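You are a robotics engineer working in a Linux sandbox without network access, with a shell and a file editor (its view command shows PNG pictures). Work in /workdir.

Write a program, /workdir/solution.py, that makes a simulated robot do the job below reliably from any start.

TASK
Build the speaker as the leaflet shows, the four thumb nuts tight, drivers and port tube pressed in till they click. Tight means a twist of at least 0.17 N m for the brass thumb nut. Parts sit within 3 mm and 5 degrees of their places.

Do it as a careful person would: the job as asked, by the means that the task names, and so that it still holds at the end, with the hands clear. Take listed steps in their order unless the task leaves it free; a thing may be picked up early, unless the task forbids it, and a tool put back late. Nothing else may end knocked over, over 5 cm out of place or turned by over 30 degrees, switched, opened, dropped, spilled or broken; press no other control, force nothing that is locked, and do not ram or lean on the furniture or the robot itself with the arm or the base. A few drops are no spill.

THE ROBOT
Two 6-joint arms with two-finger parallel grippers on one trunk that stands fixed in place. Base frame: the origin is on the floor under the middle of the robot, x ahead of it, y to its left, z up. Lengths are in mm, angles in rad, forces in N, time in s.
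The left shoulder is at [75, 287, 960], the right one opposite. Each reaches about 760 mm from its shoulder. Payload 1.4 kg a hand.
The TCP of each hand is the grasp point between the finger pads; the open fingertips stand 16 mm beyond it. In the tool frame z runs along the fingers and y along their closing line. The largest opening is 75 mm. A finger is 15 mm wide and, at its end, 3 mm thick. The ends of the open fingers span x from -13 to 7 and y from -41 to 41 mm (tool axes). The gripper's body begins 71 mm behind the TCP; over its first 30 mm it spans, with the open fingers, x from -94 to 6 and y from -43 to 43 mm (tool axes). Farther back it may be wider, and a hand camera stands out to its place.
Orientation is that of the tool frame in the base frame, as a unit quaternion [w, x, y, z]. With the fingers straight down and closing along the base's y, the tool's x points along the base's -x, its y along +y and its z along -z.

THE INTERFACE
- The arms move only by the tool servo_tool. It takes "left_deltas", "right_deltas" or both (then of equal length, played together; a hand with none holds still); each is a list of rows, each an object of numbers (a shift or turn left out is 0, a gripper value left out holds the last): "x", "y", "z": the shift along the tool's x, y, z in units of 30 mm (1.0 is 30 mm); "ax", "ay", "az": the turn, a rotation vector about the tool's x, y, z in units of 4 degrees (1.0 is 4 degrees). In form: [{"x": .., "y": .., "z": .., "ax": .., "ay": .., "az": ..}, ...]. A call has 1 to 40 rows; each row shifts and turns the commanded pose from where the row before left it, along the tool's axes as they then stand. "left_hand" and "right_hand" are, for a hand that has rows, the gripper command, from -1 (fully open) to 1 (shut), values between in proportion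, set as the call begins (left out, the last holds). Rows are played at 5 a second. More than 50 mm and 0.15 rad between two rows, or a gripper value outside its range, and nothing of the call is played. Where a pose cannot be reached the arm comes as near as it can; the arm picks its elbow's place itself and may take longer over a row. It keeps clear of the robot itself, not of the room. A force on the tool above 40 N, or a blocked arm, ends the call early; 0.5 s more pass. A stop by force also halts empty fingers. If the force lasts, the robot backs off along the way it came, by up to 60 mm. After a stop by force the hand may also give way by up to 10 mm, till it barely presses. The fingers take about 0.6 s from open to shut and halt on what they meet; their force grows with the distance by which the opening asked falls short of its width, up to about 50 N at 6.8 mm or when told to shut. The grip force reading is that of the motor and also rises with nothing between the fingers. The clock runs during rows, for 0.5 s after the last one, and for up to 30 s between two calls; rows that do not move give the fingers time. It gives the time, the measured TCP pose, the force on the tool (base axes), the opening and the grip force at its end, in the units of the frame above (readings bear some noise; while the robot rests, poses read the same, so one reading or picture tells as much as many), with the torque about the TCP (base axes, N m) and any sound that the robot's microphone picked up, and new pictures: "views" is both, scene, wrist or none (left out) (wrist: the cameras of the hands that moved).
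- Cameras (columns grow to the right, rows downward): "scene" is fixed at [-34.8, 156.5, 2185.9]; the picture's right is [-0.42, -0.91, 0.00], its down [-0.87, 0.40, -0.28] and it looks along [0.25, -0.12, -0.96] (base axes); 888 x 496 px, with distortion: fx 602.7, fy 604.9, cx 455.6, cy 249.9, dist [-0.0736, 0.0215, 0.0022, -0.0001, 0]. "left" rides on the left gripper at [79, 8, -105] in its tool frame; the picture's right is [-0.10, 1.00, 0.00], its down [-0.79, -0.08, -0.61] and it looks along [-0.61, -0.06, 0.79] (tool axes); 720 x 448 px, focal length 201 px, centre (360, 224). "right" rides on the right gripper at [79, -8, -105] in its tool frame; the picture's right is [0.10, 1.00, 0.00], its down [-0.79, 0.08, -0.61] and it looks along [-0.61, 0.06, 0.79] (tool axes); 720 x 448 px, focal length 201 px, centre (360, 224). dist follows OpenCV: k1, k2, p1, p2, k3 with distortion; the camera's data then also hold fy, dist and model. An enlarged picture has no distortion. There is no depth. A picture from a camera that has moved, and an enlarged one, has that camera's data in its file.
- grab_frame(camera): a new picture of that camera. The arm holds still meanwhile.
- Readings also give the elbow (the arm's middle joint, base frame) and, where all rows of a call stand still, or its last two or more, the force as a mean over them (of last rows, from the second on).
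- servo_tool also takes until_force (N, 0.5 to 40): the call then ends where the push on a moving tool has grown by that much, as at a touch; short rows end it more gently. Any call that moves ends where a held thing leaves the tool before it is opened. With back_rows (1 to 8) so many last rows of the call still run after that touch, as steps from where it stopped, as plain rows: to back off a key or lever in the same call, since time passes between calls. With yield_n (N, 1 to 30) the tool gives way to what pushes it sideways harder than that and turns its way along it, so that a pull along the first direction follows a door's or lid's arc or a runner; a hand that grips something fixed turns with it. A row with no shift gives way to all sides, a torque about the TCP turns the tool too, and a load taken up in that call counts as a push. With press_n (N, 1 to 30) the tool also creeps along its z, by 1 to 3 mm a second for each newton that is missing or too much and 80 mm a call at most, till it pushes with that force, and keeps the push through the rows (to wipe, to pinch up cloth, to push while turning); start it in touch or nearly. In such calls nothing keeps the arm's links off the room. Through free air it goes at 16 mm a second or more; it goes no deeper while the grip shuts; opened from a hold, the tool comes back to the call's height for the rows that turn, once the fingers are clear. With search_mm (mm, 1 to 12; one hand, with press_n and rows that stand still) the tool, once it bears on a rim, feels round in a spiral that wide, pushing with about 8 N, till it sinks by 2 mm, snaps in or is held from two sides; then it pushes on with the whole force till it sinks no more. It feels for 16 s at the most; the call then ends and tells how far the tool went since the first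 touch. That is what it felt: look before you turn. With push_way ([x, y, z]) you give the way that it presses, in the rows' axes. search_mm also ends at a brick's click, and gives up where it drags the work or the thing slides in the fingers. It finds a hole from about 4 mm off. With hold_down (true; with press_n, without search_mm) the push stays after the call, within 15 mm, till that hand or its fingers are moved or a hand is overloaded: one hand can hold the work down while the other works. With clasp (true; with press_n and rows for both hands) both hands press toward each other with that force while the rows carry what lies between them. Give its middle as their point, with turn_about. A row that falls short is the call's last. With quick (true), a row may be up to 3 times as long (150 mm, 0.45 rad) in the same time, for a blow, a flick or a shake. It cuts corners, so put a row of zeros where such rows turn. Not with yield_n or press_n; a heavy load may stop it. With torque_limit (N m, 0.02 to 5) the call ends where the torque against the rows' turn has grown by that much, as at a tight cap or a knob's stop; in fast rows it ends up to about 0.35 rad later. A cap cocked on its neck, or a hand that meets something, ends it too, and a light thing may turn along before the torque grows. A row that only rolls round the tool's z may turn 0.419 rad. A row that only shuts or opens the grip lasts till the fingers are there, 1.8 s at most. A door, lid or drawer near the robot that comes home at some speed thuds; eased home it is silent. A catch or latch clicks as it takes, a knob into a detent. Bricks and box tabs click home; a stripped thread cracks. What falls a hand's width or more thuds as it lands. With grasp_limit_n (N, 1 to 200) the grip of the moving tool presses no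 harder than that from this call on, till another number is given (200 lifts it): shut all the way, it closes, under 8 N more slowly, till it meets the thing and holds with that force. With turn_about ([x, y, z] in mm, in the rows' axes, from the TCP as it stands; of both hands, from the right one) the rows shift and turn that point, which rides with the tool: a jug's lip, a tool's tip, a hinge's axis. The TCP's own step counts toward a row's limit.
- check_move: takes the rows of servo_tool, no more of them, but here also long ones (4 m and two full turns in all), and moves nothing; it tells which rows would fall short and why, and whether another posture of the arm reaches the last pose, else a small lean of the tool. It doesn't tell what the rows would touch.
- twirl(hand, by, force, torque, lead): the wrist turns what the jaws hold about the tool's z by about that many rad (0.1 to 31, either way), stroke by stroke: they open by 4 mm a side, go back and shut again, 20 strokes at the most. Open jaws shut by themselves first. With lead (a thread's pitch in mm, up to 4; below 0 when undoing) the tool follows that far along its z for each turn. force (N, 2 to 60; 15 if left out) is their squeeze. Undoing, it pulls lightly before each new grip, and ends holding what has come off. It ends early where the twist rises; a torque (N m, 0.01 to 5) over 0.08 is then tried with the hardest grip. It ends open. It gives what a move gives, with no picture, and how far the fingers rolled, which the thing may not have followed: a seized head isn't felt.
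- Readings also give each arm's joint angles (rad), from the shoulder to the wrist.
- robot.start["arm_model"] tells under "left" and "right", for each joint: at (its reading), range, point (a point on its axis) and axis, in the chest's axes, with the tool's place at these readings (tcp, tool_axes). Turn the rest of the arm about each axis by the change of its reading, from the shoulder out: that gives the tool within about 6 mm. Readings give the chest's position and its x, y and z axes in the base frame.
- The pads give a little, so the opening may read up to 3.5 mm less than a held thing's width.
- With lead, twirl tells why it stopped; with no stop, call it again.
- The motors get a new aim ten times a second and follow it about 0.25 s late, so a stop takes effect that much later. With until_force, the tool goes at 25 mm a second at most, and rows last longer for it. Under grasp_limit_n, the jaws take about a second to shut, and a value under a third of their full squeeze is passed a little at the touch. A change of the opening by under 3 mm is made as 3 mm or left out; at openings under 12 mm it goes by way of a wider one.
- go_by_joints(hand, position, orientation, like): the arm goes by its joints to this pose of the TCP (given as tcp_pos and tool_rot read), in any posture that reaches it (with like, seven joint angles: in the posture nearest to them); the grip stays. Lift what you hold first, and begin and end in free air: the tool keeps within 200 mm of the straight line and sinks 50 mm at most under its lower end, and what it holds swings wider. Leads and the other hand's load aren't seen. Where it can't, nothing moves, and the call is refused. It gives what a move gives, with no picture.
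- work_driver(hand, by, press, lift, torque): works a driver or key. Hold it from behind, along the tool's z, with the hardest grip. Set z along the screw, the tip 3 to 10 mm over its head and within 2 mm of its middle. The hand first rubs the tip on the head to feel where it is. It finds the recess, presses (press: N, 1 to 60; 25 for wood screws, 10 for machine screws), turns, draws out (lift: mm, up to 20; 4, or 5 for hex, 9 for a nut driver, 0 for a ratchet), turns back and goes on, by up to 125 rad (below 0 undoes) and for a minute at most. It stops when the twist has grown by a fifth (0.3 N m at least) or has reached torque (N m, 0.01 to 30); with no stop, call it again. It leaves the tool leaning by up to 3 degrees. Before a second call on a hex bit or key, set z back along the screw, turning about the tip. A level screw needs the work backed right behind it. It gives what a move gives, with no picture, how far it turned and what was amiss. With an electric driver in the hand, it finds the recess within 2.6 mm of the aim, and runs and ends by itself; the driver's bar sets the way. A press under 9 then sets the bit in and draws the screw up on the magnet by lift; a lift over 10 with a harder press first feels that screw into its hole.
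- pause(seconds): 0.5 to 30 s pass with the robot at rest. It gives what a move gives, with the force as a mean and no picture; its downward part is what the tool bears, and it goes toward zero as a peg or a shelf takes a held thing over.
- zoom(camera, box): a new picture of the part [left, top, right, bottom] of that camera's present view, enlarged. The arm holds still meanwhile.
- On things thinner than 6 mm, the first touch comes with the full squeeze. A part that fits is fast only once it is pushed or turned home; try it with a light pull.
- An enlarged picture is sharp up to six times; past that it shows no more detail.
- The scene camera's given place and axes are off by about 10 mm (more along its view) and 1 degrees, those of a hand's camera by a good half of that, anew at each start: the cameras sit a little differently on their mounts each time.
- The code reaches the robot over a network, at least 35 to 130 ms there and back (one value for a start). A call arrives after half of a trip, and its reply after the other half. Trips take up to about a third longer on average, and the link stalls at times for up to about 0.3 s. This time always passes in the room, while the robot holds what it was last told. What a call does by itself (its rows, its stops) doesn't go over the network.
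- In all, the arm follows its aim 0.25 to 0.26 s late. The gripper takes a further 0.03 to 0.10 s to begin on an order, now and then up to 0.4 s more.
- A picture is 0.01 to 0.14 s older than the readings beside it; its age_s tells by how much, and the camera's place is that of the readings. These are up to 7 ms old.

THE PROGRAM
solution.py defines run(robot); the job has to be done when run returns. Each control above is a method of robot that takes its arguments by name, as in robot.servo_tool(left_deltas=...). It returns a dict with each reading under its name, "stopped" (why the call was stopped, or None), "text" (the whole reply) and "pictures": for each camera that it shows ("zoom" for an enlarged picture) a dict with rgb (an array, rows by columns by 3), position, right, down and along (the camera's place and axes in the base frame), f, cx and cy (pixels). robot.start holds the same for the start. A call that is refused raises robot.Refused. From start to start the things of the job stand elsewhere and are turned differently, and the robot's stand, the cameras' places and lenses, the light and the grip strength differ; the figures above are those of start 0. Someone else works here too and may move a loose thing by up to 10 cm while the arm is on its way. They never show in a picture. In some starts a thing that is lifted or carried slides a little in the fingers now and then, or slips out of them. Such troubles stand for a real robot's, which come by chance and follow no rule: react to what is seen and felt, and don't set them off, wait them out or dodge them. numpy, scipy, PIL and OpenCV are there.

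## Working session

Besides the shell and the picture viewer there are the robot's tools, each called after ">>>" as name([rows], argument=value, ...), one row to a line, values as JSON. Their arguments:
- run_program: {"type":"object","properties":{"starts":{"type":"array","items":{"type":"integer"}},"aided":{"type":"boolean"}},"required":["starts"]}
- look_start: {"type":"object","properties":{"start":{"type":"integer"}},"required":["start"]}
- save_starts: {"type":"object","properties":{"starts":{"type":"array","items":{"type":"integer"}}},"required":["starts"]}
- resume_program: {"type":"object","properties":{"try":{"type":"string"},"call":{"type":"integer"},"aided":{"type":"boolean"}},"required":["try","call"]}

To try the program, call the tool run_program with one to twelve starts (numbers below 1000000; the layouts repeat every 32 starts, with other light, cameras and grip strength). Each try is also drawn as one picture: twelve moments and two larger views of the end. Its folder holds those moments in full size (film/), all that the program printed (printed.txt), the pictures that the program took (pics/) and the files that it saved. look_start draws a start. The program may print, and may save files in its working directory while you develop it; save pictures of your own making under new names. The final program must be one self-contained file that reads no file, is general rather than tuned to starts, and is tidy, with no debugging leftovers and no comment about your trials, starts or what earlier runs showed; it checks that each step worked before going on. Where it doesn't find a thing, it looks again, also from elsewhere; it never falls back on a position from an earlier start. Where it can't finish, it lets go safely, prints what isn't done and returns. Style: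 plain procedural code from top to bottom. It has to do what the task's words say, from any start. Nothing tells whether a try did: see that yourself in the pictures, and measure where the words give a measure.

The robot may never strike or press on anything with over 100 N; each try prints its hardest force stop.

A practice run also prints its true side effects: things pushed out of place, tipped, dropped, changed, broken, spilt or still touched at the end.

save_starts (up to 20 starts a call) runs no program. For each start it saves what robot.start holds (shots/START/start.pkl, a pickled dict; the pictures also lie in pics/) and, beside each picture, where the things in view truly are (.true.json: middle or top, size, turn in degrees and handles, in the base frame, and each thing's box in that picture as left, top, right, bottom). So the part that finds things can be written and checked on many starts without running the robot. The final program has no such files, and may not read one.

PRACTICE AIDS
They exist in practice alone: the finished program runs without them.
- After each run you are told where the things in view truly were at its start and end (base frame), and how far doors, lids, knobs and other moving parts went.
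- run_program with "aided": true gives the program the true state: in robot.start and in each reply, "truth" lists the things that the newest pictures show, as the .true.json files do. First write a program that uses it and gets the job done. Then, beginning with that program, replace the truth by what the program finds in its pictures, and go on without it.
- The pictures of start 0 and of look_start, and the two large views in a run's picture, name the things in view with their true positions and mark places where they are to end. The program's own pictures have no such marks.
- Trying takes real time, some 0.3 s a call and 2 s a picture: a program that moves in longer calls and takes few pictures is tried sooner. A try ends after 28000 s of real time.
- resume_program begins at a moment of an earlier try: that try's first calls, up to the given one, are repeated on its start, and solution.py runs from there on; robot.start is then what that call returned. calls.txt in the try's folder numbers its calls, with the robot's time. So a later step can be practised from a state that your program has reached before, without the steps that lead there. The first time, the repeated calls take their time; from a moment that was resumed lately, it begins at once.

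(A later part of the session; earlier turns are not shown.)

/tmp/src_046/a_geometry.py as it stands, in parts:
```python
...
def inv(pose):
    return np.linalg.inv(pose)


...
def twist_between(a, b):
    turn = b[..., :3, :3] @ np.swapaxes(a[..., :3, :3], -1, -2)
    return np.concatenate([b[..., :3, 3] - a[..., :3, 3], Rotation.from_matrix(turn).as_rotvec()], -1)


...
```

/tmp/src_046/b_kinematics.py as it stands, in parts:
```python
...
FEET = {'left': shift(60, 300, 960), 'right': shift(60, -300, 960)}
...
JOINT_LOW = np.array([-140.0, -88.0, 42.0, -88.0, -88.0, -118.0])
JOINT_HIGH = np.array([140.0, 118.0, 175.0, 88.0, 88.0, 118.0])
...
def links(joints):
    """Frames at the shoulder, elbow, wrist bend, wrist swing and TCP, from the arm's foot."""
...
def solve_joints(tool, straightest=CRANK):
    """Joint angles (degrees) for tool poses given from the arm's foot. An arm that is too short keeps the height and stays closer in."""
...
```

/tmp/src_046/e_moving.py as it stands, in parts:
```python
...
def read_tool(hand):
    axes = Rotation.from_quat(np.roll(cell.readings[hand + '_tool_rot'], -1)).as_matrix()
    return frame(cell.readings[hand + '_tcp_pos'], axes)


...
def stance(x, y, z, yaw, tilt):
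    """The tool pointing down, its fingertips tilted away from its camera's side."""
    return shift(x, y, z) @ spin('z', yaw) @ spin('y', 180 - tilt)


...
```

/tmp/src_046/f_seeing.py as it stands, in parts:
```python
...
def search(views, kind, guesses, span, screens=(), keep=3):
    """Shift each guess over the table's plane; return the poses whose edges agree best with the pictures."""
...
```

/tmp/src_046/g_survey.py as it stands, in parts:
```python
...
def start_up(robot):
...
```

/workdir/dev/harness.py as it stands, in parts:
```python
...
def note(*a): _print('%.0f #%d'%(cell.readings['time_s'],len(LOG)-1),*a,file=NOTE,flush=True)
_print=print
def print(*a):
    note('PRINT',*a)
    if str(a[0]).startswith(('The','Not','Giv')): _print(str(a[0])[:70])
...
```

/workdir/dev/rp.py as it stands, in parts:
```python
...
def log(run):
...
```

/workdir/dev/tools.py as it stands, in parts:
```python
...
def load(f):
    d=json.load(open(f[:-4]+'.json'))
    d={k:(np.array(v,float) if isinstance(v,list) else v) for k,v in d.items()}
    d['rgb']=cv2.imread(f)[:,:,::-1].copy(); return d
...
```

```bash
cd /workdir/dev; cat pk.py; python3 pk.py 038 039 040 041 045 046 047 2>&1 | tail -20; cat ../src/h_planning.py
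```

```text
import re,glob,sys,numpy as np
from collections import defaultdict
BOT={'crossover':13,'damping':9.5,'window':66,'baffle':24,'thumb':6.5,'woofer':8,'tweeter':16,'port':42}
R=defaultdict(list); N=defaultdict(list)
for f in sorted(sum((glob.glob(f'/workdir/runs/{r}_*/note.txt') for r in sys.argv[1:]),[])):
    L=open(f).read().split('\n'); kind=None; last=None; cnt=0
    for i,l in enumerate(L):
        m=re.search(r'TAKE (\w+)',l)
        if m:
            if cnt: N[kind].append((cnt,f.split('/')[3],at))
            kind=m.group(1); cnt=0; at=l.split()[1]
        m=re.search(r'off \[(\S+) (\S+) (\S+)\|.*F \[\s*(\S+)\s+(\S+)\s+(\S+)\]',l)
        if m: last=[float(x) for x in m.groups()]
        if 'PECK' in l and last:
            nxt=next((re.search(r'off \[(\S+) (\S+) (\S+)\|.*F \[\s*(\S+)\s+(\S+)\s+(\S+)\]',x) for x in L[i+1:i+3] if ' off ' in x),None)
            if nxt and not any('FELT' in x for x in L[i+1:i+4]):
                b=[float(x) for x in nxt.groups()]; R[kind].append((b[2]-BOT[kind],b[5]-last[5])); cnt+=1
    if cnt: N[kind].append((cnt,f.split('/')[3],at))
for k,v in R.items():
    v=np.array(v); bad=v[v[:,0]>-2.5]
    print(k,len(v),'failed',len(bad),'dF hist(<=0,1,2,3,4,5+)',np.histogram(bad[:,1],[-99,.5,1.5,2.5,3.5,4.5,99])[0],'z hist',np.histogram(v[:,0],[-99,-6,-4,-2.5,-1,1,3,99])[0])
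    c=np.array([n[0] for n in N[k]]); print('    pecks',np.histogram(c,[1,2,3,5,9,17,24,99])[0],sorted(N[k])[::-1][:4])
crossover 86 failed 11 dF hist(<=0,1,2,3,4,5+) [1 2 2 2 1 3] z hist [27 44  4  3  8  0  0]
    pecks [67  6  2  0  0  0  0] [(4, '046_start216', '#51'), (3, '040_start119', '#137'), (2, '047_start227', '#52'), (2, '046_start281', '#51')]
damping 230 failed 54 dF hist(<=0,1,2,3,4,5+) [ 1  3  4 15 17 14] z hist [ 46 121   9   4  37  13   0]
    pecks [156   8   7   6   0   0   0] [(8, '041_start136', '#90'), (6, '047_start236', '#94'), (6, '039_start107', '#158'), (5, '041_start139', '#75')]
window 302 failed 256 dF hist(<=0,1,2,3,4,5+) [  5   7  23  41  55 125] z hist [ 15  29   2   0  95  14 147]
    pecks [38 17  6  8  6  1  3] [(24, '047_start234', '#140'), (24, '041_start147', '#118'), (24, '040_start117', '#151'), (18, '041_start151', '#134')]
baffle 131 failed 100 dF hist(<=0,1,2,3,4,5+) [ 5 15 27 30 17  6] z hist [ 5 18  8 36 61  2  1]
    pecks [44 19  6  5  0  0  0] [(8, '046_start200', '#195'), (6, '045_start165', '#180'), (6, '039_start106', '#191'), (5, '040_start117', '#309')]
thumb 1051 failed 750 dF hist(<=0,1,2,3,4,5+) [ 15  51 155 210 175 144] z hist [ 98 153  48  30 710   8   4]
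    pecks [125  52  49  40  22   6   2] [(24, '040_start117', '#425'), (24, '038_start98', '#368'), (23, '038_start104', '#247'), (22, '039_start111', '#353')]
woofer 255 failed 111 dF hist(<=0,1,2,3,4,5+) [29 36 24 19  2  1] z hist [63 56 23 28 45 38  2]
    pecks [117   7  10   5   3   0   1] [(24, '041_start128', '#684'), (12, '040_start118', '#577'), (11, '038_start99', '#513'), (9, '039_start110', '#593')]
tweeter 78 failed 7 dF hist(<=0,1,2,3,4,5+) [0 4 2 1 0 0] z hist [ 6 47 18  6  1  0  0]
    pecks [67  3  0  1  0  0  0] [(5, '039_start109', '#644'), (2, '045_start179', '#540'), (2, '045_start160', '#582'), (2, '040_start124', '#637')]
port 257 failed 186 dF hist(<=0,1,2,3,4,5+) [ 1  2  9 35 47 92] z hist [11 46 13  9 92 77  9]
    pecks [37 10 11  8  5  1  1] [(24, '038_start102', '#736'), (19, '041_start134', '#630'), (14, '038_start102', '#851'), (13, '040_start120', '#711')]
# ---------------------------------------------------------------- planning

HOVER = 50.0
GAPE = 14.0
APPROACHES = [(1.0, GAPE, 0.5), (0.22, GAPE, -2.5), (0.17, 8, 0.5), (0.06, GAPE, -6), (0.03, 5, -6)]  # appeal, gape, least headroom
DETOUR = 0.45
NUT_OPENING = 38.0


def clearance_maps(*left_out):
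    return [(worth, height_map(standing(*left_out), margin)) for worth, margin in ((0.4, 1), (0.75, 4), (1.0, 8))]


def tilt_of(tools):
    return np.degrees(np.arccos(np.clip(-tools[..., 2, 2], -1, 1)))


def comfort(hand, tools, opening, maps, least=0.5):
    """From 1 down to 0: how well the hand can come straight down to these poses."""
    merit = np.zeros(len(tools))
    which = np.flatnonzero((tools[:, 2, 2] < -0.62) & (np.abs(tools[:, 2, 1]) < 0.36) & (apply(tools, -WRIST_TO_TCP)[:, 1] < cell.wall - 125))
    joints = np.minimum(leeway(hand, tools[which]), leeway(hand, shift(z=HOVER) @ tools[which]))
    which, joints = which[joints > 0], joints[joints > 0]
    clear = which
    merit[which] = 0.0 if maps else 1.0
    for worth, heights in maps:
        clear = clear[arm_room(hand, heights, tools[clear], hand_points(opening)) > least]
        merit[clear] = worth
    merit[which] *= (1 - np.exp(-joints / 7)) * (1 - np.maximum(tilt_of(tools[which]) - 8, 0) / 100 - np.abs(tools[which, 2, 1]))
    return merit


def best_of(tools, opening, worth, *left_out):
    """The hand, and the number of the pose, that is best to go to from where the hands stand. The hand is None if neither can."""
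    maps = clearance_maps(*left_out)
    ease = np.array([worth * comfort(hand, tools, opening, maps) * (1.2 if hand == cell.active else 1) / (1 + gap(tools, tool(hand))[1] / 300)
                     for hand in HANDS])
    side, choice = np.unravel_index(ease.argmax(), ease.shape)
    return HANDS[side] if ease.max() > 0 else None, choice


def holds(kind):
    """Every way to hold a kind of thing: the hand, the span and the tool's pose in the thing's frame."""
    return [(hand, span, grasp) for hand in HANDS for span, grasps in kind.grips for grasp in grasps]


def comforts(kind, poses, gape, maps=(), least=0.5):
    """The comfort of each hold (last axis) on a thing at these poses (first axis) in each of its symmetries."""
    poses = product(poses, kind.symmetry)
    merit = [comfort(hand, product(poses, grasps), span + gape, maps, least).reshape(-1, len(kind.symmetry), len(grasps))
             for hand in HANDS for span, grasps in kind.grips]
    return np.concatenate(merit, -1)


def hold_tools(kind, poses):
    """The tool's poses that go with the comforts."""
    return product(poses, kind.symmetry, [grasp for _, _, grasp in holds(kind)]).reshape(len(poses), len(kind.symmetry), -1, 4, 4)


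def luck(tools):
    """1, halved for each time that the tool has failed near these poses."""
    return 0.5 ** sum(np.less(np.transpose(gap(tools, bad)), (20, 25)).all(-1) for bad in cell.bad_grasps)


def takes(thing, gape, maps, least):
    """The merit of each hold on a thing where it lies: its comfort, the camera's view of the thing, and how it has worked so far."""
    merit = comforts(thing.kind, thing.pose[None], gape, maps, least)[0]
    tools = hold_tools(thing.kind, thing.pose[None])[0][merit > 0]
    eyes = apply(shift(z=HOVER) @ tools, cell.mounts['left'][:3, 3] * (1, 0, 1))
    sight = np.linspace(tools[:, :3, 3] + 10 * UP, eyes, 30).reshape(-1, 3)
    seen = (headroom(maps[0][1], shift(*sight.T), np.zeros((1, 3))) > 0).reshape(30, -1).all(0)
    merit[merit > 0] *= np.where(seen, 1, 0.4) * luck(tools)
    return merit


def free_poses(thing, step, margin, stages=None):
    """Poses in which a thing can be set down between the boards or on the right one."""
    left, right = (board.pose[:3, 3] for board in cell.boards)
    spots = [shift(x, y, support((x, y, 0))) for x in np.arange(cell.table_front + 45, right[0] + 120, step)
             for y in np.arange(right[1] - 100, left[1] - 160, step)]
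    poses = product(spots, thing.kind.stages if stages is None else stages)
    corners = apply(poses, np.vstack(thing.kind.solids)[::3])
    on_table = corners[..., 0].min(1) > cell.table_front + 12
    poses = poses[on_table]
    return poses[headroom(height_map(standing(thing), margin), poses, thing.kind.points) > -2]


def at_rest(kind, pose):
    """A part that is let go leaning a little tips upright."""
    return level(pose, support(pose[:3, 3]) + kind.rests[0][2, 3]) if 0.9 < pose[2, 2] < 0.99 else pose


def plan_move(thing, goals, gape, worth=1.0):
    """The first move on a thing's best way to one of the goals, with stops on the table to change the hold."""
    kind, maps = thing.kind, clearance_maps(thing)
    ways = [(takes(thing, take_gape, maps, least), appeal, take_gape, least) for appeal, take_gape, least in APPROACHES]
    take, _, take_gape, least = max(ways, key=lambda way: way[0].max() * way[1])
    put = comforts(kind, goals, gape, maps) * np.reshape(worth, (-1, 1, 1))
    if kind is not CABINET:
        put *= np.interp(tilt_of(hold_tools(kind, goals)) - 8 * (kind.symmetry is not ROUND), (20, 38, 52), (1, 0.12, 0.02))
    places, last = goals, len(goals)
    if (take.max(0) * put.max((0, 1))).max() < DETOUR * 0.7:
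        stops = free_poses(thing, 45, 12)
        stops = np.random.default_rng(0).permutation(stops)[:300]
        there, again = (comforts(kind, poses, GAPE, maps) for poses in (stops, [at_rest(kind, stop) for stop in stops]))
        onward = put.max((0, 1))
        for _ in range(4):
            via = there * DETOUR * (again * onward).max((1, 2), keepdims=True, initial=0)
            onward = np.maximum(onward, via.max((0, 1), initial=0))
        places, put = np.vstack([goals, stops]), np.vstack([put, via])
    merit = take.max(0) * put
    place, turn, hold = np.unravel_index(merit.argmax(), merit.shape)
    hand, span, grasp = holds(kind)[hold]
    return SimpleNamespace(hand=hand, span=span, grasp=grasp, relabel=kind.symmetry[take[:, hold].argmax()], merit=merit.max(), ease=take.max(),
                           opening=min(span + take_gape, 75), least=least, goal=places[place] @ kind.symmetry[turn], final=place < last)


def plan_rough(thing):
    """A move for a part that none of its grips fits: across its middle anyhow, and onto open ground as it lies. None if there is none."""
    at, points = middle(thing), apply(thing.pose, thing.kind.points)
    tools = product(shift(*at), turns(24), spin('y', 180 - np.r_[-15:50:10, 50]), shift(z=[-12, -20]))
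    spans = 2 * np.abs(apply(inv(tools), points)[..., 1]).max(1)
    stops = free_poses(thing, 45, 25, product(turns(12), shift(-at[0], -at[1], -points[:, 2].min()), thing.pose))
    for spare, opening in np.mgrid[10:0:-7, 25:76:5].reshape(2, -1).T.tolist():
        hand, choice = best_of(tools, opening, luck(tools) * (spans < opening - spare), thing)
        if hand and len(stops):
            grasp = inv(thing.pose) @ tools[choice]
            return SimpleNamespace(hand=hand, span=spans[choice], grasp=grasp, relabel=np.eye(4), opening=opening, least=0, final=False,
                                   goal=stops[comfort(hand, stops @ grasp, opening, clearance_maps(thing)).argmax()], merit=1.0)
    return None


def plan_cabinet():
    """The cabinet's next move to where all of the job is in good reach, or None if it may stay."""
    cabinet = cell.cabinet
    places = np.vstack([cabinet.pose[None], free_poses(cabinet, 15, 7)])
    studs = apply(places, np.c_[STUDS, np.zeros(4)])
    far = np.min([np.linalg.norm((studs - foot[:3, 3])[..., :2], axis=-1) for foot in FEET.values()], 0).max(1)
    worth = np.clip((560 - far) / 120, 0.02, 1) * np.clip((studs[..., 0].min(1) - 225) / 50, 0.02, 1)
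    for thing in cell.things:
        if thing.kind in (BAFFLE, BRACE):
            take = comforts(thing.kind, thing.pose[None], GAPE).max(1)
            worth *= (take * comforts(thing.kind, places @ STEPS[thing.kind].places[0], GAPE).max(1)).max(1) / max(take.max(), 0.01)
    if worth[0] > 0.6 * worth.max():
        return None
    best = np.argsort(-worth)[:200]
    return plan_move(cabinet, places[best], GAPE, (worth[best] / worth.max()) ** 2)


def plan_stop(hand):
    """The best pose in which to set the held thing down as it is held now."""
    thing = cell.held
    stops = product(np.vstack([cell.taken_from[None], free_poses(thing, 45, 12)]), thing.kind.symmetry)
    merit = comfort(hand, stops @ inv(cell.in_hand), width(hand) + 10, clearance_maps())
    merit *= np.exp(-np.linalg.norm(stops[:, :2, 3] - cell.taken_from[:2, 3], axis=1) / 300)
    return stops[merit.argmax()] if merit.max() > 0 else cell.taken_from


def plan_arc(nut):
    """The hand that can turn a nut farthest in one stroke, and its holds on the nut along that stroke."""
    heights = height_map(standing(nut), 3)
    arcs = []
    for lean in (0, 10, 20, 30):
        grasps = product(shift(z=-5), spin('z', np.arange(0, -720, -7.5)), spin('y', 180 - lean), shift(z=-12))
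        tools = nut.pose @ grasps
        for hand in HANDS:
            clear = arm_room(hand, heights, tools, hand_points(NUT_OPENING)) > 0
            room = np.minimum(leeway(hand, tools), leeway(hand, shift(z=25) @ tools))
            runs, count = ndimage.label(clear & (room > 4))
            arcs += [(np.minimum(room, 15)[runs == run].sum() * (1 - lean / 60), hand, grasps[runs == run])
                     for run in range(1, count + 1) if np.sum(runs == run) > 5]
    if not arcs:
        raise Trouble('a thumb nut is out of reach')
    return max(arcs, key=lambda arc: arc[0])[1:]
```

```bash
cd /workdir/dev; grep -n "def hand_points" -B22 -A22 ../src/*.py | cut -d- -f3- | cut -c1-200; cat build.sh; cat x0.py; ls
```

```text
            u, v = np.triu_indices(n + 1)
            points.append(a + np.outer(u, b - a) / n + np.outer(n - v, c - a) / n)
    points = np.vstack([solid for solid in solids if len(solid) < 30] + points)
    return points[np.unique(np.round(points / step), axis=0, return_index=True)[1]]


# Sections of a finger: height along the tool's z, back edge, thickness.
FINGER = [(16, -6, 3.2), (-11, -28, 7.6), (-34, -53, 17.5), (-44, -94, 21), (-62, -94, 25)]
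HAND_BODY = [block(-96, 8, -48, 48, -105, -59), block(66, 98, -17, 17, -135, -101), block(-20, 70, -8, 8, -135, -115)]
WRIST_BODY = [block(-76, -12, -32, 32, -200, -105)]


def fingers(opening):
    sections = [block(back, 6, opening / 2, opening / 2 + thick, z, z)[::2] for z, back, thick in FINGER]
    return [np.vstack(pair) * (1, side, 1) for side in (1, -1) for pair in zip(sections, sections[1:])]


FINGER_POINTS = skin(fingers(0)[:4], 5.0)
BODY_POINTS = np.vstack([skin(HAND_BODY, 9.0), skin(WRIST_BODY, 18.0)])
MOTOR_POINTS = skin([block(-92, -20, -29, 29, WRIST - 29, WRIST + 29)], 14.0)


../src/c_shapes.py:103:def hand_points(opening):
    finger = FINGER_POINTS + (0, opening / 2, 0)
    return np.vstack([finger, finger * (1, -1, 1), BODY_POINTS])


def fingertip_edges(opening):
    """The outline of both fingertips as the hand's own camera sees it."""
    corners = np.array([(6, 11.5, -20), (6, 7.6, -11), (6, 3.2, 15.2), (6, 2.5, 16), (6, 0.4, 15.6), (-6, 0, 15.5), (-17, 0, 2), (-26, 0, -12)])
    edges = loop(corners + (0, opening / 2, 0), 0.7)
    edges = edges[:np.argmin(np.linalg.norm(edges[:, :3] - corners[-1] - (0, opening / 2, 0), axis=1))]
    return np.vstack([edges, flip(edges * (1, -1, 1, 1, -1, 1))])


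#!/bin/bash
# build.sh [x.py] : with an argument, a dev build (harness + experiment); without, the final program
cd /workdir; cat src/[a-z]_*.py > dev/lib.py
if [ -n "$1" ]; then cat dev/lib.py dev/harness.py "$@" > solution.py; else cp dev/lib.py solution.py; fi
python3 -m py_compile solution.py

a.png
b.png
ba.py
base.py
bias.py
build.sh
cab21.pkl
cal1.py
cal2.py
cal3.py
cal_010_start17.pkl
cal_010_start4.pkl
ch.py
closeups.py
cmdtrack.py
core.py
cu.py
dropsim.py
e1.py
e2.py
e3.py
e4.py
e5.py
ed.py
fd.py
fd2.py
fitcab.py
harness.py
insp.py
lib.py
lint.py
meas1.py
mk.sh
mont.py
nt.sh
nuts.py
nz.py
ov.py
pad2.py
pad3.py
padchk.py
pads.py
pecks.py
pk.py
plansim.py
pz.py
q.py
res.sh
rp.py
runs.py
sheet.py
sheet0.png
sheet16.png
sheet24.png
sheet8.png
stiff.py
sumry.py
sv.py
t.py
t1.py
t2.py
t3.py
tools.py
truth.py
x0.py
x1.py
x2.py
x3.py
x4.py
x5.py
x6.py
x7.py
x8.py
x9.py
xdrop.py
xinj.py
xov.py
xp.py
```

```bash
cd /workdir/dev; cat > t3.py <<'EOF'
from rp import *
import re,os,sys
rows=[]
for R in ('038','039','040','041','045','046','047'):
  for d in sorted(glob.glob(f'/workdir/runs/{R}_*')):
    run=os.path.basename(d)
    try: L=pickle.load(open(d+'/log.pkl','rb'))
    except Exception: continue
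    N=open(d+'/note.txt').read().split('\n'); kind=None; out=[]
    for i,l in enumerate(N):
        m=re.search(r'TAKE (\w+).*(left|right)',l)
        if m:
            if out: rows.append((run,hand,out)); out=[]
            kind=m.group(1); hand=m.group(2)
        m=re.search(r'#(\d+)\s+off \[(\S+) (\S+) (\S+)\|',l)
        if m: last=[float(x) for x in m.groups()]
        if 'PECK' in l and kind=='window':
            nx=[re.search(r'#(\d+)\s+off \[(\S+) (\S+) (\S+)\|',x) for x in N[i+1:i+3]]
            nx=[[float(x) for x in m.groups()] for m in nx if m]
            if not nx: continue
            def tru(c):
                for e in L[int(c):int(c)+2]:
                    T=e['r'].get('truth') or []
                    cab=[t for t in T if t['name']=='speaker cabinet']; b=[t for t in T if t['name'].endswith('brace')]
                    if cab and b:
                        cab=cab[0]; a=np.radians(cab['yaw']); Rm=np.array([[np.cos(a),np.sin(a)],[-np.sin(a),np.cos(a)]])
                        return np.r_[Rm@(np.array(b[0]['centre'][:2])-cab['centre'][:2])-(6,0),b[0]['centre'][2]-789]
                return np.full(3,np.nan)
            second=nx[-1] if nx[-1][0]==nx[0][0]+1 else nx[0]
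            out.append((last[1:],nx[0][1:],second[1:],tru(nx[0][0])))
    if out: rows.append((run,hand,out))
pickle.dump(rows,open('/tmp/brace.pkl','wb'))
for run,hand,out in rows:
    if len(out)>7:
        print(run,hand,len(out))
        print('   ',' '.join('(%.1f %.1f %s)'%(*o[2][:2],'^' if o[2][2]>68 else '_' if o[2][2]>63.5 else '!') for o in out))
        print('    true-believed',np.nanmean([o[3]-o[1] for o in out if o[1][2]>63],0))
EOF
python3 t3.py; grep -n "def twist_between" -A5 ../src/a_geometry.py
```

```text
039_start106 left 8
    (-0.4 -0.0 _) (1.1 3.2 ^) (2.0 -0.3 _) (0.7 3.5 ^) (2.1 -0.5 _) (0.3 -0.2 _) (-0.1 0.1 _) (-1.6 -0.2 !)
    true-believed [2.37 0.85 0.5 ]
039_start114 left 16
    (1.5 -0.4 ^) (0.6 0.6 ^) (0.1 -8.8 _) (-6.3 1.6 ^) (0.3 -1.2 ^) (-0.1 -0.3 ^) (-1.4 0.2 ^) (-0.4 1.1 ^) (-1.0 -1.3 ^) (0.1 1.3 ^) (1.7 -1.5 ^) (-1.2 0.9 ^) (1.2 0.3 ^) (-0.6 -2.3 ^) (-2.6 -1.6 ^) (-0.2 0.5 ^)
    true-believed [-0.53  8.82 -8.69]
040_start117 left 24
    (-2.4 1.6 ^) (-1.2 3.1 ^) (-0.4 -1.6 _) (-1.6 1.5 ^) (0.5 2.4 ^) (-0.9 3.0 ^) (-1.1 2.5 ^) (0.0 -0.9 _) (-1.0 3.8 ^) (-0.7 2.2 ^) (-2.5 0.3 ^) (0.4 -2.0 _) (1.8 -0.2 _) (-1.6 1.6 ^) (-0.4 -0.6 _) (1.3 2.9 ^) (-1.1 3.4 ^) (2.1 -0.7 _) (-3.0 -1.3 _) (1.9 0.6 _) (-1.1 0.1 _) (1.6 -1.1 _) (-0.3 -1.8 _) (-0.2 0.5 !)
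    true-believed [1.59 1.13 0.25]
040_start119 left 8
    (-0.2 -0.2 ^) (0.2 0.7 ^) (0.4 -1.1 ^) (-0.8 -0.9 ^) (2.6 0.4 ^) (-1.0 0.2 ^) (1.3 1.2 ^) (0.4 0.4 !)
    true-believed [-0.96 -3.14  0.11]
040_start141 left 12
    (0.1 0.9 ^) (-2.2 -0.8 _) (-0.8 -0.5 _) (-0.1 1.7 ^) (0.5 0.8 ^) (-0.6 0.8 ^) (0.9 -0.8 _) (1.1 1.3 ^) (-2.2 1.2 ^) (0.2 -3.4 ^) (1.1 -0.1 _) (-0.6 -0.6 !)
    true-believed [0.06 0.73 0.42]
041_start147 left 24
    (0.0 -2.8 ^) (0.1 -1.1 ^) (0.1 -0.5 ^) (-2.5 -2.0 ^) (0.6 0.4 ^) (-1.1 0.5 ^) (-1.4 -1.0 ^) (0.7 -0.7 ^) (-0.0 0.8 ^) (-0.7 -1.7 ^) (-1.2 0.8 ^) (1.6 -0.9 ^) (0.5 -4.5 ^) (-1.1 -1.4 ^) (-0.6 0.2 ^) (1.2 -1.0 ^) (0.1 -5.3 ^) (-2.7 -1.9 ^) (-1.5 1.4 ^) (0.7 -1.8 ^) (1.6 -5.6 ^) (2.6 -3.3 ^) (2.0 1.9 ^) (-0.6 0.6 ^)
    true-believed [-0.3   9.6  -9.09]
041_start147 left 12
    (0.2 -0.7 ^) (-0.5 -0.1 ^) (-0.1 1.2 ^) (-1.7 -0.3 ^) (1.0 -0.2 ^) (0.1 -0.0 ^) (1.3 0.4 ^) (-2.5 -5.6 ^) (-1.2 -1.8 ^) (0.3 -5.0 ^) (-1.6 -1.6 ^) (-1.6 0.6 ^)
    true-believed [ 0.04  9.42 -7.79]
041_start151 left 18
    (0.3 -0.1 ^) (-0.5 1.2 ^) (0.3 0.3 ^) (0.4 -1.3 ^) (1.7 -0.0 ^) (0.8 1.1 ^) (-0.4 -0.4 ^) (-0.9 -0.8 ^) (2.8 -0.4 ^) (-0.8 1.2 ^) (0.8 1.6 ^) (-0.4 -2.0 ^) (-1.8 0.1 ^) (2.7 1.1 ^) (2.0 -0.2 ^) (0.8 -0.0 ^) (-1.0 -0.9 ^) (0.2 1.8 !)
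    true-believed [-1.67 -6.4  -4.41]
045_start168 left 10
    (0.2 0.3 ^) (1.0 -0.4 _) (-1.3 0.8 ^) (0.9 -0.4 _) (0.1 0.8 ^) (-1.1 -0.2 _) (-1.5 -0.9 _) (0.7 0.8 ^) (-0.4 1.1 ^) (0.2 -0.2 !)
    true-believed [-0.26  1.02  0.47]
045_start183 left 11
    (1.2 0.1 _) (2.8 0.9 _) (1.8 1.2 _) (3.8 0.7 _) (1.8 0.7 _) (2.7 0.1 _) (0.4 5.2 ^) (-0.3 0.4 _) (0.2 -1.1 ^) (1.8 -1.0 ^) (-1.6 -1.5 !)
    true-believed [ 2.43 -0.13  0.48]
047_start234 left 24
    (1.3 -0.3 _) (1.3 0.6 _) (1.6 0.2 _) (0.4 0.9 _) (1.8 -0.9 ^) (-0.6 2.0 _) (-0.9 -0.8 ^) (0.2 0.4 _) (1.0 -2.1 ^) (0.7 2.5 _) (0.3 -0.4 ^) (-0.8 2.3 _) (0.5 -0.7 ^) (3.5 3.2 _) (-0.5 2.0 _) (-1.5 -0.0 ^) (2.1 1.4 _) (0.1 -1.3 ^) (-1.2 -0.9 ^) (3.0 0.5 _) (0.1 1.5 _) (-0.9 3.5 ^) (0.6 -1.8 ^) (2.5 1.2 _)
    true-believed [ 2.14 -0.49  0.11]
047_start237 left 10
    (-0.1 0.6 ^) (-0.3 -0.7 _) (1.1 -1.4 _) (-2.0 1.9 ^) (-1.6 1.4 ^) (-0.1 1.4 ^) (-0.6 1.7 ^) (2.0 -0.4 _) (1.1 3.3 ^) (-0.5 -2.2 !)
    true-believed [0.23 0.36 0.79]
83:def twist_between(a, b):
84-    turn = b[..., :3, :3] @ np.swapaxes(a[..., :3, :3], -1, -2)
85-    return np.concatenate([b[..., :3, 3] - a[..., :3, 3], Rotation.from_matrix(turn).as_rotvec()], -1)
86-
87-
88-def gap(a, b):
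```

```bash
cd /workdir/dev; cat > t3.py <<'EOF'
import pickle,numpy as np,warnings
warnings.simplefilter('ignore')
np.set_printoptions(precision=1,suppress=True,linewidth=200)
rows=pickle.load(open('/tmp/brace.pkl','rb'))
for hand in ('left','right'):
    E=np.array([np.nanmean([o[3]-o[1] for o in out],0) for run,h,out in rows if h==hand]); n=np.array([len(out) for run,h,out in rows if h==hand])
    ok=np.abs(E[:,2])<3
    print(hand,len(E),'median',np.median(E[ok],0),'sd',E[ok].std(0))
    print(np.sort(E[ok,0])); print(np.sort(E[ok,1])); print(np.sort(E[ok,2]))
D=np.array([np.r_[np.subtract(o[1],o[0])[:2],np.subtract(o[2],o[1])[:2],o[2][2]] for run,h,out in rows for o in out if h=='left'])
for name,m in (('in',D[:,4]<63.5),('post',(D[:,4]>63.5)&(D[:,4]<68)),('rim',D[:,4]>68)):
    print(name,m.sum(),'first-above',np.median(D[m,:2],0),D[m,:2].std(0),'wiggled-first',np.median(D[m,2:4],0),D[m,2:4].std(0))
# outcome by true offset at first contact
T=np.array([np.r_[o[3][:2],o[1][2],o[2][2]] for run,h,out in rows for o in out if abs(o[3][2]-o[1][2])<3])
for ylo,yhi in ((-9,-2.5),(-2.5,-1.5),(-1.5,-.5),(-.5,.5),(.5,1.5),(1.5,2.5),(2.5,9)):
    s=''
    for xlo,xhi in ((-9,-2.5),(-2.5,-1.5),(-1.5,-.5),(-.5,.5),(.5,1.5),(1.5,2.5),(2.5,9)):
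        m=(T[:,0]>xlo)&(T[:,0]<=xhi)&(T[:,1]>ylo)&(T[:,1]<=yhi); z=T[m,3]
        s+=' %2d/%2d/%2d |'%((z<63.5).sum(),((z>=63.5)&(z<68)).sum(),(z>=68).sum())
    print('y %4.1f'%((ylo+yhi)/2),s)
EOF
python3 t3.py
```

```text
left 78 median [0.2 0.  0. ] sd [0.8 0.8 0.5]
[-1.6 -1.3 -1.2 -1.2 -1.1 -0.9 -0.9 -0.9 -0.8 -0.7 -0.6 -0.6 -0.5 -0.5 -0.4 -0.4 -0.4 -0.4 -0.4 -0.3 -0.3 -0.3 -0.3 -0.2 -0.1 -0.  -0.   0.   0.   0.1  0.1  0.1  0.1  0.2  0.2  0.2  0.2  0.2  0.2
  0.3  0.3  0.3  0.3  0.4  0.4  0.4  0.4  0.4  0.4  0.5  0.5  0.5  0.5  0.5  0.6  0.6  0.7  0.7  0.8  0.8  0.8  0.8  0.9  1.   1.   1.1  1.5  1.5  1.5  1.9  2.1  2.3  2.4]
[-3.  -1.4 -1.4 -1.2 -1.1 -1.  -1.  -1.  -0.9 -0.8 -0.8 -0.5 -0.5 -0.5 -0.5 -0.4 -0.4 -0.4 -0.3 -0.3 -0.3 -0.3 -0.3 -0.2 -0.2 -0.2 -0.2 -0.2 -0.2 -0.1 -0.1 -0.1 -0.1 -0.1 -0.1 -0.   0.   0.   0.1
  0.1  0.1  0.2  0.2  0.3  0.3  0.4  0.5  0.5  0.5  0.6  0.6  0.6  0.6  0.6  0.6  0.7  0.7  0.7  0.7  0.7  0.8  0.9  0.9  1.   1.   1.   1.   1.1  1.1  1.3  1.3  1.3  1.4]
[-2.7 -1.1 -1.1 -1.  -0.9 -0.9 -0.9 -0.7 -0.6 -0.5 -0.4 -0.4 -0.4 -0.3 -0.3 -0.3 -0.3 -0.2 -0.2 -0.2 -0.2 -0.2 -0.2 -0.2 -0.2 -0.2 -0.2 -0.2 -0.1 -0.1 -0.1 -0.1 -0.   0.   0.   0.   0.   0.   0.
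  0.1  0.1  0.1  0.1  0.1  0.1  0.2  0.2  0.2  0.2  0.2  0.2  0.2  0.2  0.2  0.2  0.3  0.3  0.3  0.3  0.3  0.4  0.4  0.5  0.5  0.5  0.5  0.5  0.6  0.6  0.6  0.6  0.8  0.9]
right 1 median [ 0.1  0.8 -1.1] sd [0. 0. 0.]
[0.1]
[0.8]
[-1.1]
in 74 first-above [-0.2  0.1] [0.8 0.8] wiggled-first [ 0.  -0.1] [0.6 0.6]
post 78 first-above [0.2 0.3] [1.1 1.4] wiggled-first [ 0.3 -0.1] [0.9 0.7]
rim 149 first-above [-0.1  0. ] [1.1 1.4] wiggled-first [0. 0.] [0.5 0.7]
y -5.8   0/ 0/ 1 |  0/ 0/ 2 |  0/ 0/ 2 |  0/ 0/ 3 |  0/ 0/ 1 |  0/ 0/ 3 |  0/ 0/ 0 |
y -2.0   0/ 0/ 0 |  0/ 0/ 1 |  0/ 0/ 0 |  0/ 0/ 6 |  0/ 0/ 4 |  0/ 0/ 0 |  0/ 0/ 4 |
y -1.0   0/ 0/ 0 |  0/ 0/ 0 |  7/ 1/ 1 |  4/ 4/ 3 |  4/ 0/ 3 |  0/ 4/ 2 |  0/ 2/ 1 |
y  0.0   1/ 0/ 0 |  0/ 1/ 0 |  5/ 2/ 0 | 22/ 2/ 0 |  6/16/ 0 |  0/ 2/ 0 |  0/ 6/ 0 |
y  1.0   0/ 1/ 0 |  0/ 1/ 1 |  8/ 2/ 0 | 10/ 3/12 |  5/ 9/ 2 |  1/15/ 2 |  0/ 5/ 0 |
y  2.0   0/ 0/ 0 |  0/ 0/ 0 |  0/ 0/ 5 |  1/ 0/ 3 |  0/ 0/ 6 |  0/ 0/ 1 |  0/ 1/ 1 |
y  5.8   0/ 0/ 0 |  0/ 0/ 0 |  0/ 0/ 0 |  0/ 0/ 1 |  0/ 0/ 3 |  0/ 0/ 3 |  0/ 0/ 5 |
```

```bash
cd /workdir/dev; cat > t3.py <<'EOF'
import numpy as np
ASIDES = np.mgrid[-5:5:41j, -5:5:41j].reshape(2, -1).T
def old(above,below,post):
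    return np.prod([1-0.55*np.exp(-((ASIDES-t)**2).sum(1)/0.49) for t in (above,below)],0)
def mk(w,k,fl,both):
    def new(above,below,post):
        o=1
        for t in ((above,below) if both else (below,)):
            along,across=np.exp(-((ASIDES-t)/w)**2).T
            o=o*(1-k*(along if post else across))
        if post: o=o*(fl+np.exp(-((ASIDES[:,1]-below[1])/1.3)**2))
        return o
    return new
def sim(f,seed,zbad=0.03):
    r=np.random.default_rng(seed); g=r.standard_t(4,2)*0.7; g=np.clip(g,-3.5,3.5); bias=r.normal(0,.55,2); sd=r.uniform(.4,1.2)
    bad=r.random()<zbad
    chance=(1+(ASIDES**2).sum(1)/8)**-2.5
    for n in range(1,61):
        above=ASIDES[chance.argmax()]+r.normal(0,.45,2); below=above+bias+r.normal(0,sd*(0.6 if n==1 else 1),2)
        d=np.abs(below-g)+r.normal(0,.25,2)
        if (d<1.0).all(): return n
        chance=chance*f(above,below,(d[1]<1.05) and not bad)
    return 99
for name,f in [('old',old)]+[((w,k,fl,b),mk(w,k,fl,b)) for w,k,fl,b in ((1.1,.75,.15,0),(0.7,.55,.15,1),(0.7,.55,.4,1),(1.0,.55,.15,1),(1.0,.4,.3,1),(1.0,.55,.5,1))]:
    n=np.array([sim(f,s) for s in range(2500)])
    print(name,'mean %.1f'%n.mean(),'>8 %.3f >16 %.3f >24 %.3f >36 %.3f'%tuple((n>k).mean() for k in (8,16,24,36)))
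EOF
python3 t3.py
```

```text
old mean 5.2 >8 0.160 >16 0.060 >24 0.035 >36 0.012
(1.1, 0.75, 0.15, 0) mean 3.8 >8 0.093 >16 0.016 >24 0.004 >36 0.002
(0.7, 0.55, 0.15, 1) mean 3.8 >8 0.096 >16 0.019 >24 0.004 >36 0.001
(0.7, 0.55, 0.4, 1) mean 3.8 >8 0.093 >16 0.017 >24 0.004 >36 0.001
(1.0, 0.55, 0.15, 1) mean 3.8 >8 0.100 >16 0.020 >24 0.005 >36 0.001
(1.0, 0.4, 0.3, 1) mean 3.8 >8 0.092 >16 0.019 >24 0.005 >36 0.002
(1.0, 0.55, 0.5, 1) mean 3.8 >8 0.097 >16 0.023 >24 0.009 >36 0.001
```

```bash
cd /workdir; cat > dev/x10.py <<'EOF'
def rows_to(last, aims):
    rows=[]
    for aim in aims:
        step=twist_between(last,aim); back=last[:3,:3].T
        rows.append(dict(zip(('x','y','z','ax','ay','az'),np.r_[back@step[:3]/30,np.degrees(back@step[3:])/4].tolist()))); last=aim
    return rows
def run(robot):
    start_up(robot); out=[]; r=np.random.default_rng(int(robot.start['left_tcp_pos'][0]*10)); t0=time.time()
    here=read_tool('left'); j0=solve_joints(inv(FEET['left'])@here)
    while time.time()-t0<420:
        y,z,yaw,tilt=r.uniform(-80,450),r.uniform(760,1020),r.uniform(-180,180),r.uniform(-12,50)
        line=[stance(x,y,z,yaw,tilt) for x in np.arange(440,119,-10)]
        J=solve_joints(inv(FEET['left'])@np.array(line)); ok=np.minimum(J-JOINT_LOW,JOINT_HIGH-J).min(-1)>1
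        if ok.sum()<8: continue
        a=ok.argmax(); b=a+(np.r_[ok[a:],False]).argmin(); line=line[a:b]
        if len(line)<6 or line[-1][0,3]>300: continue
        way=list(FEET['left']@links(np.linspace(j0,J[a],7)[1:-1])[-1])
        try: t=robot.check_move(left_deltas=rows_to(here,way+line))['text']
        except Exception as e: t='REF '+str(e)
        out.append((np.array(way+line),t))
        if len(out)<3: _print(t[:500])
    pickle.dump(out,open('probe.pkl','wb')); _print(len(out))
EOF
dev/build.sh dev/x10.py
```

```text
(no output)
```

>>> run_program(starts=[0,1])

```text
start 0: the program ran to its end; ended at 138 s after 1710 calls; force stops 0; side effects: none; picture: runs/048_start0/film.png
truly, at the start (base frame, mm): speaker cabinet middle [454.0, 78.0, 794.0], turned -23.0 degrees; crossover middle [404.0, 330.0, 770.0], turned -93.0 degrees; window brace middle [410.0, 450.0, 782.0], turned -93.0 degrees; damping pad middle [304.0, 425.0, 768.0], turned -1.0 degrees; damping pad middle [333.0, 296.0, 768.0], turned -48.0 degrees; speaker baffle middle [524.0, 359.0, 768.0], turned -93.0 degrees; woofer middle [582.0, -135.0, 768.0], turned 2.0 degrees; woofer middle [354.0, -269.0, 768.0], turned -169.0 degrees; tweeter middle [392.0, -106.0, 761.0], turned -171.0 degrees; port tube middle [560.0, -326.0, 765.0], turned 170.0 degrees; brass thumb nut middle [493.0, -85.0, 755.0], turned 40.0 degrees; brass thumb nut middle [510.0, -184.0, 755.0], turned 102.0 degrees; brass thumb nut middle [384.0, -332.0, 755.0], turned -133.0 degrees; brass thumb nut middle [445.0, -208.0, 755.0], turned -19.0 degrees; driver parts board middle [445.0, -212.0, 746.0], turned -90.0 degrees; cabinet parts board middle [436.0, 363.0, 753.0],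 turned -93.0 degrees
truly, at the end (base frame, mm): speaker cabinet middle [454.0, 78.0, 794.0], turned -23.0 degrees; crossover middle [404.0, 330.0, 770.0], turned -93.0 degrees; window brace middle [410.0, 450.0, 782.0], turned -93.0 degrees; damping pad middle [304.0, 425.0, 768.0], turned -1.0 degrees; damping pad middle [333.0, 296.0, 768.0], turned -48.0 degrees; speaker baffle middle [524.0, 359.0, 768.0], turned -93.0 degrees; woofer middle [582.0, -135.0, 768.0], turned 2.0 degrees; woofer middle [354.0, -269.0, 768.0], turned -169.0 degrees; tweeter middle [392.0, -106.0, 761.0], turned -171.0 degrees; port tube middle [560.0, -326.0, 765.0], turned 170.0 degrees; brass thumb nut middle [493.0, -85.0, 755.0], turned 40.0 degrees; brass thumb nut middle [510.0, -184.0, 755.0], turned 102.0 degrees; brass thumb nut middle [384.0, -332.0, 755.0], turned -133.0 degrees; brass thumb nut middle [445.0, -208.0, 755.0], turned -19.0 degrees; driver parts board middle [445.0, -212.0, 746.0], turned -90.0 degrees; cabinet parts board middle [436.0, 363.0, 753.0], turned -93.0 degrees
every row is in reach
every row is in reach
1710

start 1: the program ran to its end; ended at 160 s after 1625 calls; force stops 0; side effects: none; picture: runs/048_start1/film.png
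truly, at the start (base frame, mm): speaker cabinet middle [419.0, -57.0, 794.0], turned -95.0 degrees; crossover middle [419.0, 215.0, 768.0], turned 160.0 degrees; window brace middle [393.0, 363.0, 782.0], turned -85.0 degrees; damping pad middle [313.0, 356.0, 768.0], turned -77.0 degrees; damping pad middle [319.0, 261.0, 768.0], turned 80.0 degrees; speaker baffle middle [518.0, 289.0, 768.0], turned -85.0 degrees; woofer middle [506.0, -288.0, 768.0], turned 44.0 degrees; woofer middle [356.0, -392.0, 768.0], turned 99.0 degrees; tweeter middle [553.0, -184.0, 753.0], turned 91.0 degrees; port tube middle [561.0, -492.0, 765.0], turned 138.0 degrees; brass thumb nut middle [322.0, -258.0, 755.0], turned 3.0 degrees; brass thumb nut middle [407.0, -298.0, 755.0], turned -144.0 degrees; brass thumb nut middle [424.0, -510.0, 755.0], turned -87.0 degrees; brass thumb nut middle [579.0, -409.0, 755.0], turned 133.0 degrees; cabinet parts board middle [431.0, 281.0, 753.0], turned -85.0 degrees; driver parts board middle [450.0, -388.0, 746.0], turned -93.0 degrees
truly, at the end (base frame, mm): speaker cabinet middle [419.0, -57.0, 794.0], turned -95.0 degrees; crossover middle [419.0, 215.0, 768.0], turned 160.0 degrees; window brace middle [393.0, 363.0, 782.0], turned -85.0 degrees; damping pad middle [313.0, 356.0, 768.0], turned -77.0 degrees; damping pad middle [319.0, 261.0, 768.0], turned 80.0 degrees; speaker baffle middle [518.0, 289.0, 768.0], turned -85.0 degrees; woofer middle [506.0, -288.0, 768.0], turned 44.0 degrees; woofer middle [356.0, -392.0, 768.0], turned 99.0 degrees; tweeter middle [553.0, -184.0, 753.0], turned 91.0 degrees; port tube middle [561.0, -492.0, 765.0], turned 138.0 degrees; brass thumb nut middle [322.0, -258.0, 755.0], turned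 3.0 degrees; brass thumb nut middle [407.0, -298.0, 755.0], turned -144.0 degrees; brass thumb nut middle [424.0, -510.0, 755.0], turned -87.0 degrees; brass thumb nut middle [579.0, -409.0, 755.0], turned 133.0 degrees; cabinet parts board middle [431.0, 281.0, 753.0], turned -85.0 degrees; driver parts board middle [450.0, -388.0, 746.0], turned -93.0 degrees
every row is in reach
left hand would fall short: row 33 (row 33: the arm would meet the robot's body; short by 6.0 mm and 0.0 rad; no clear posture reaches the last pose from here; it does with the tool turned by [-0.14, 0.209, 0.087] rad about the base axes)
1625
```

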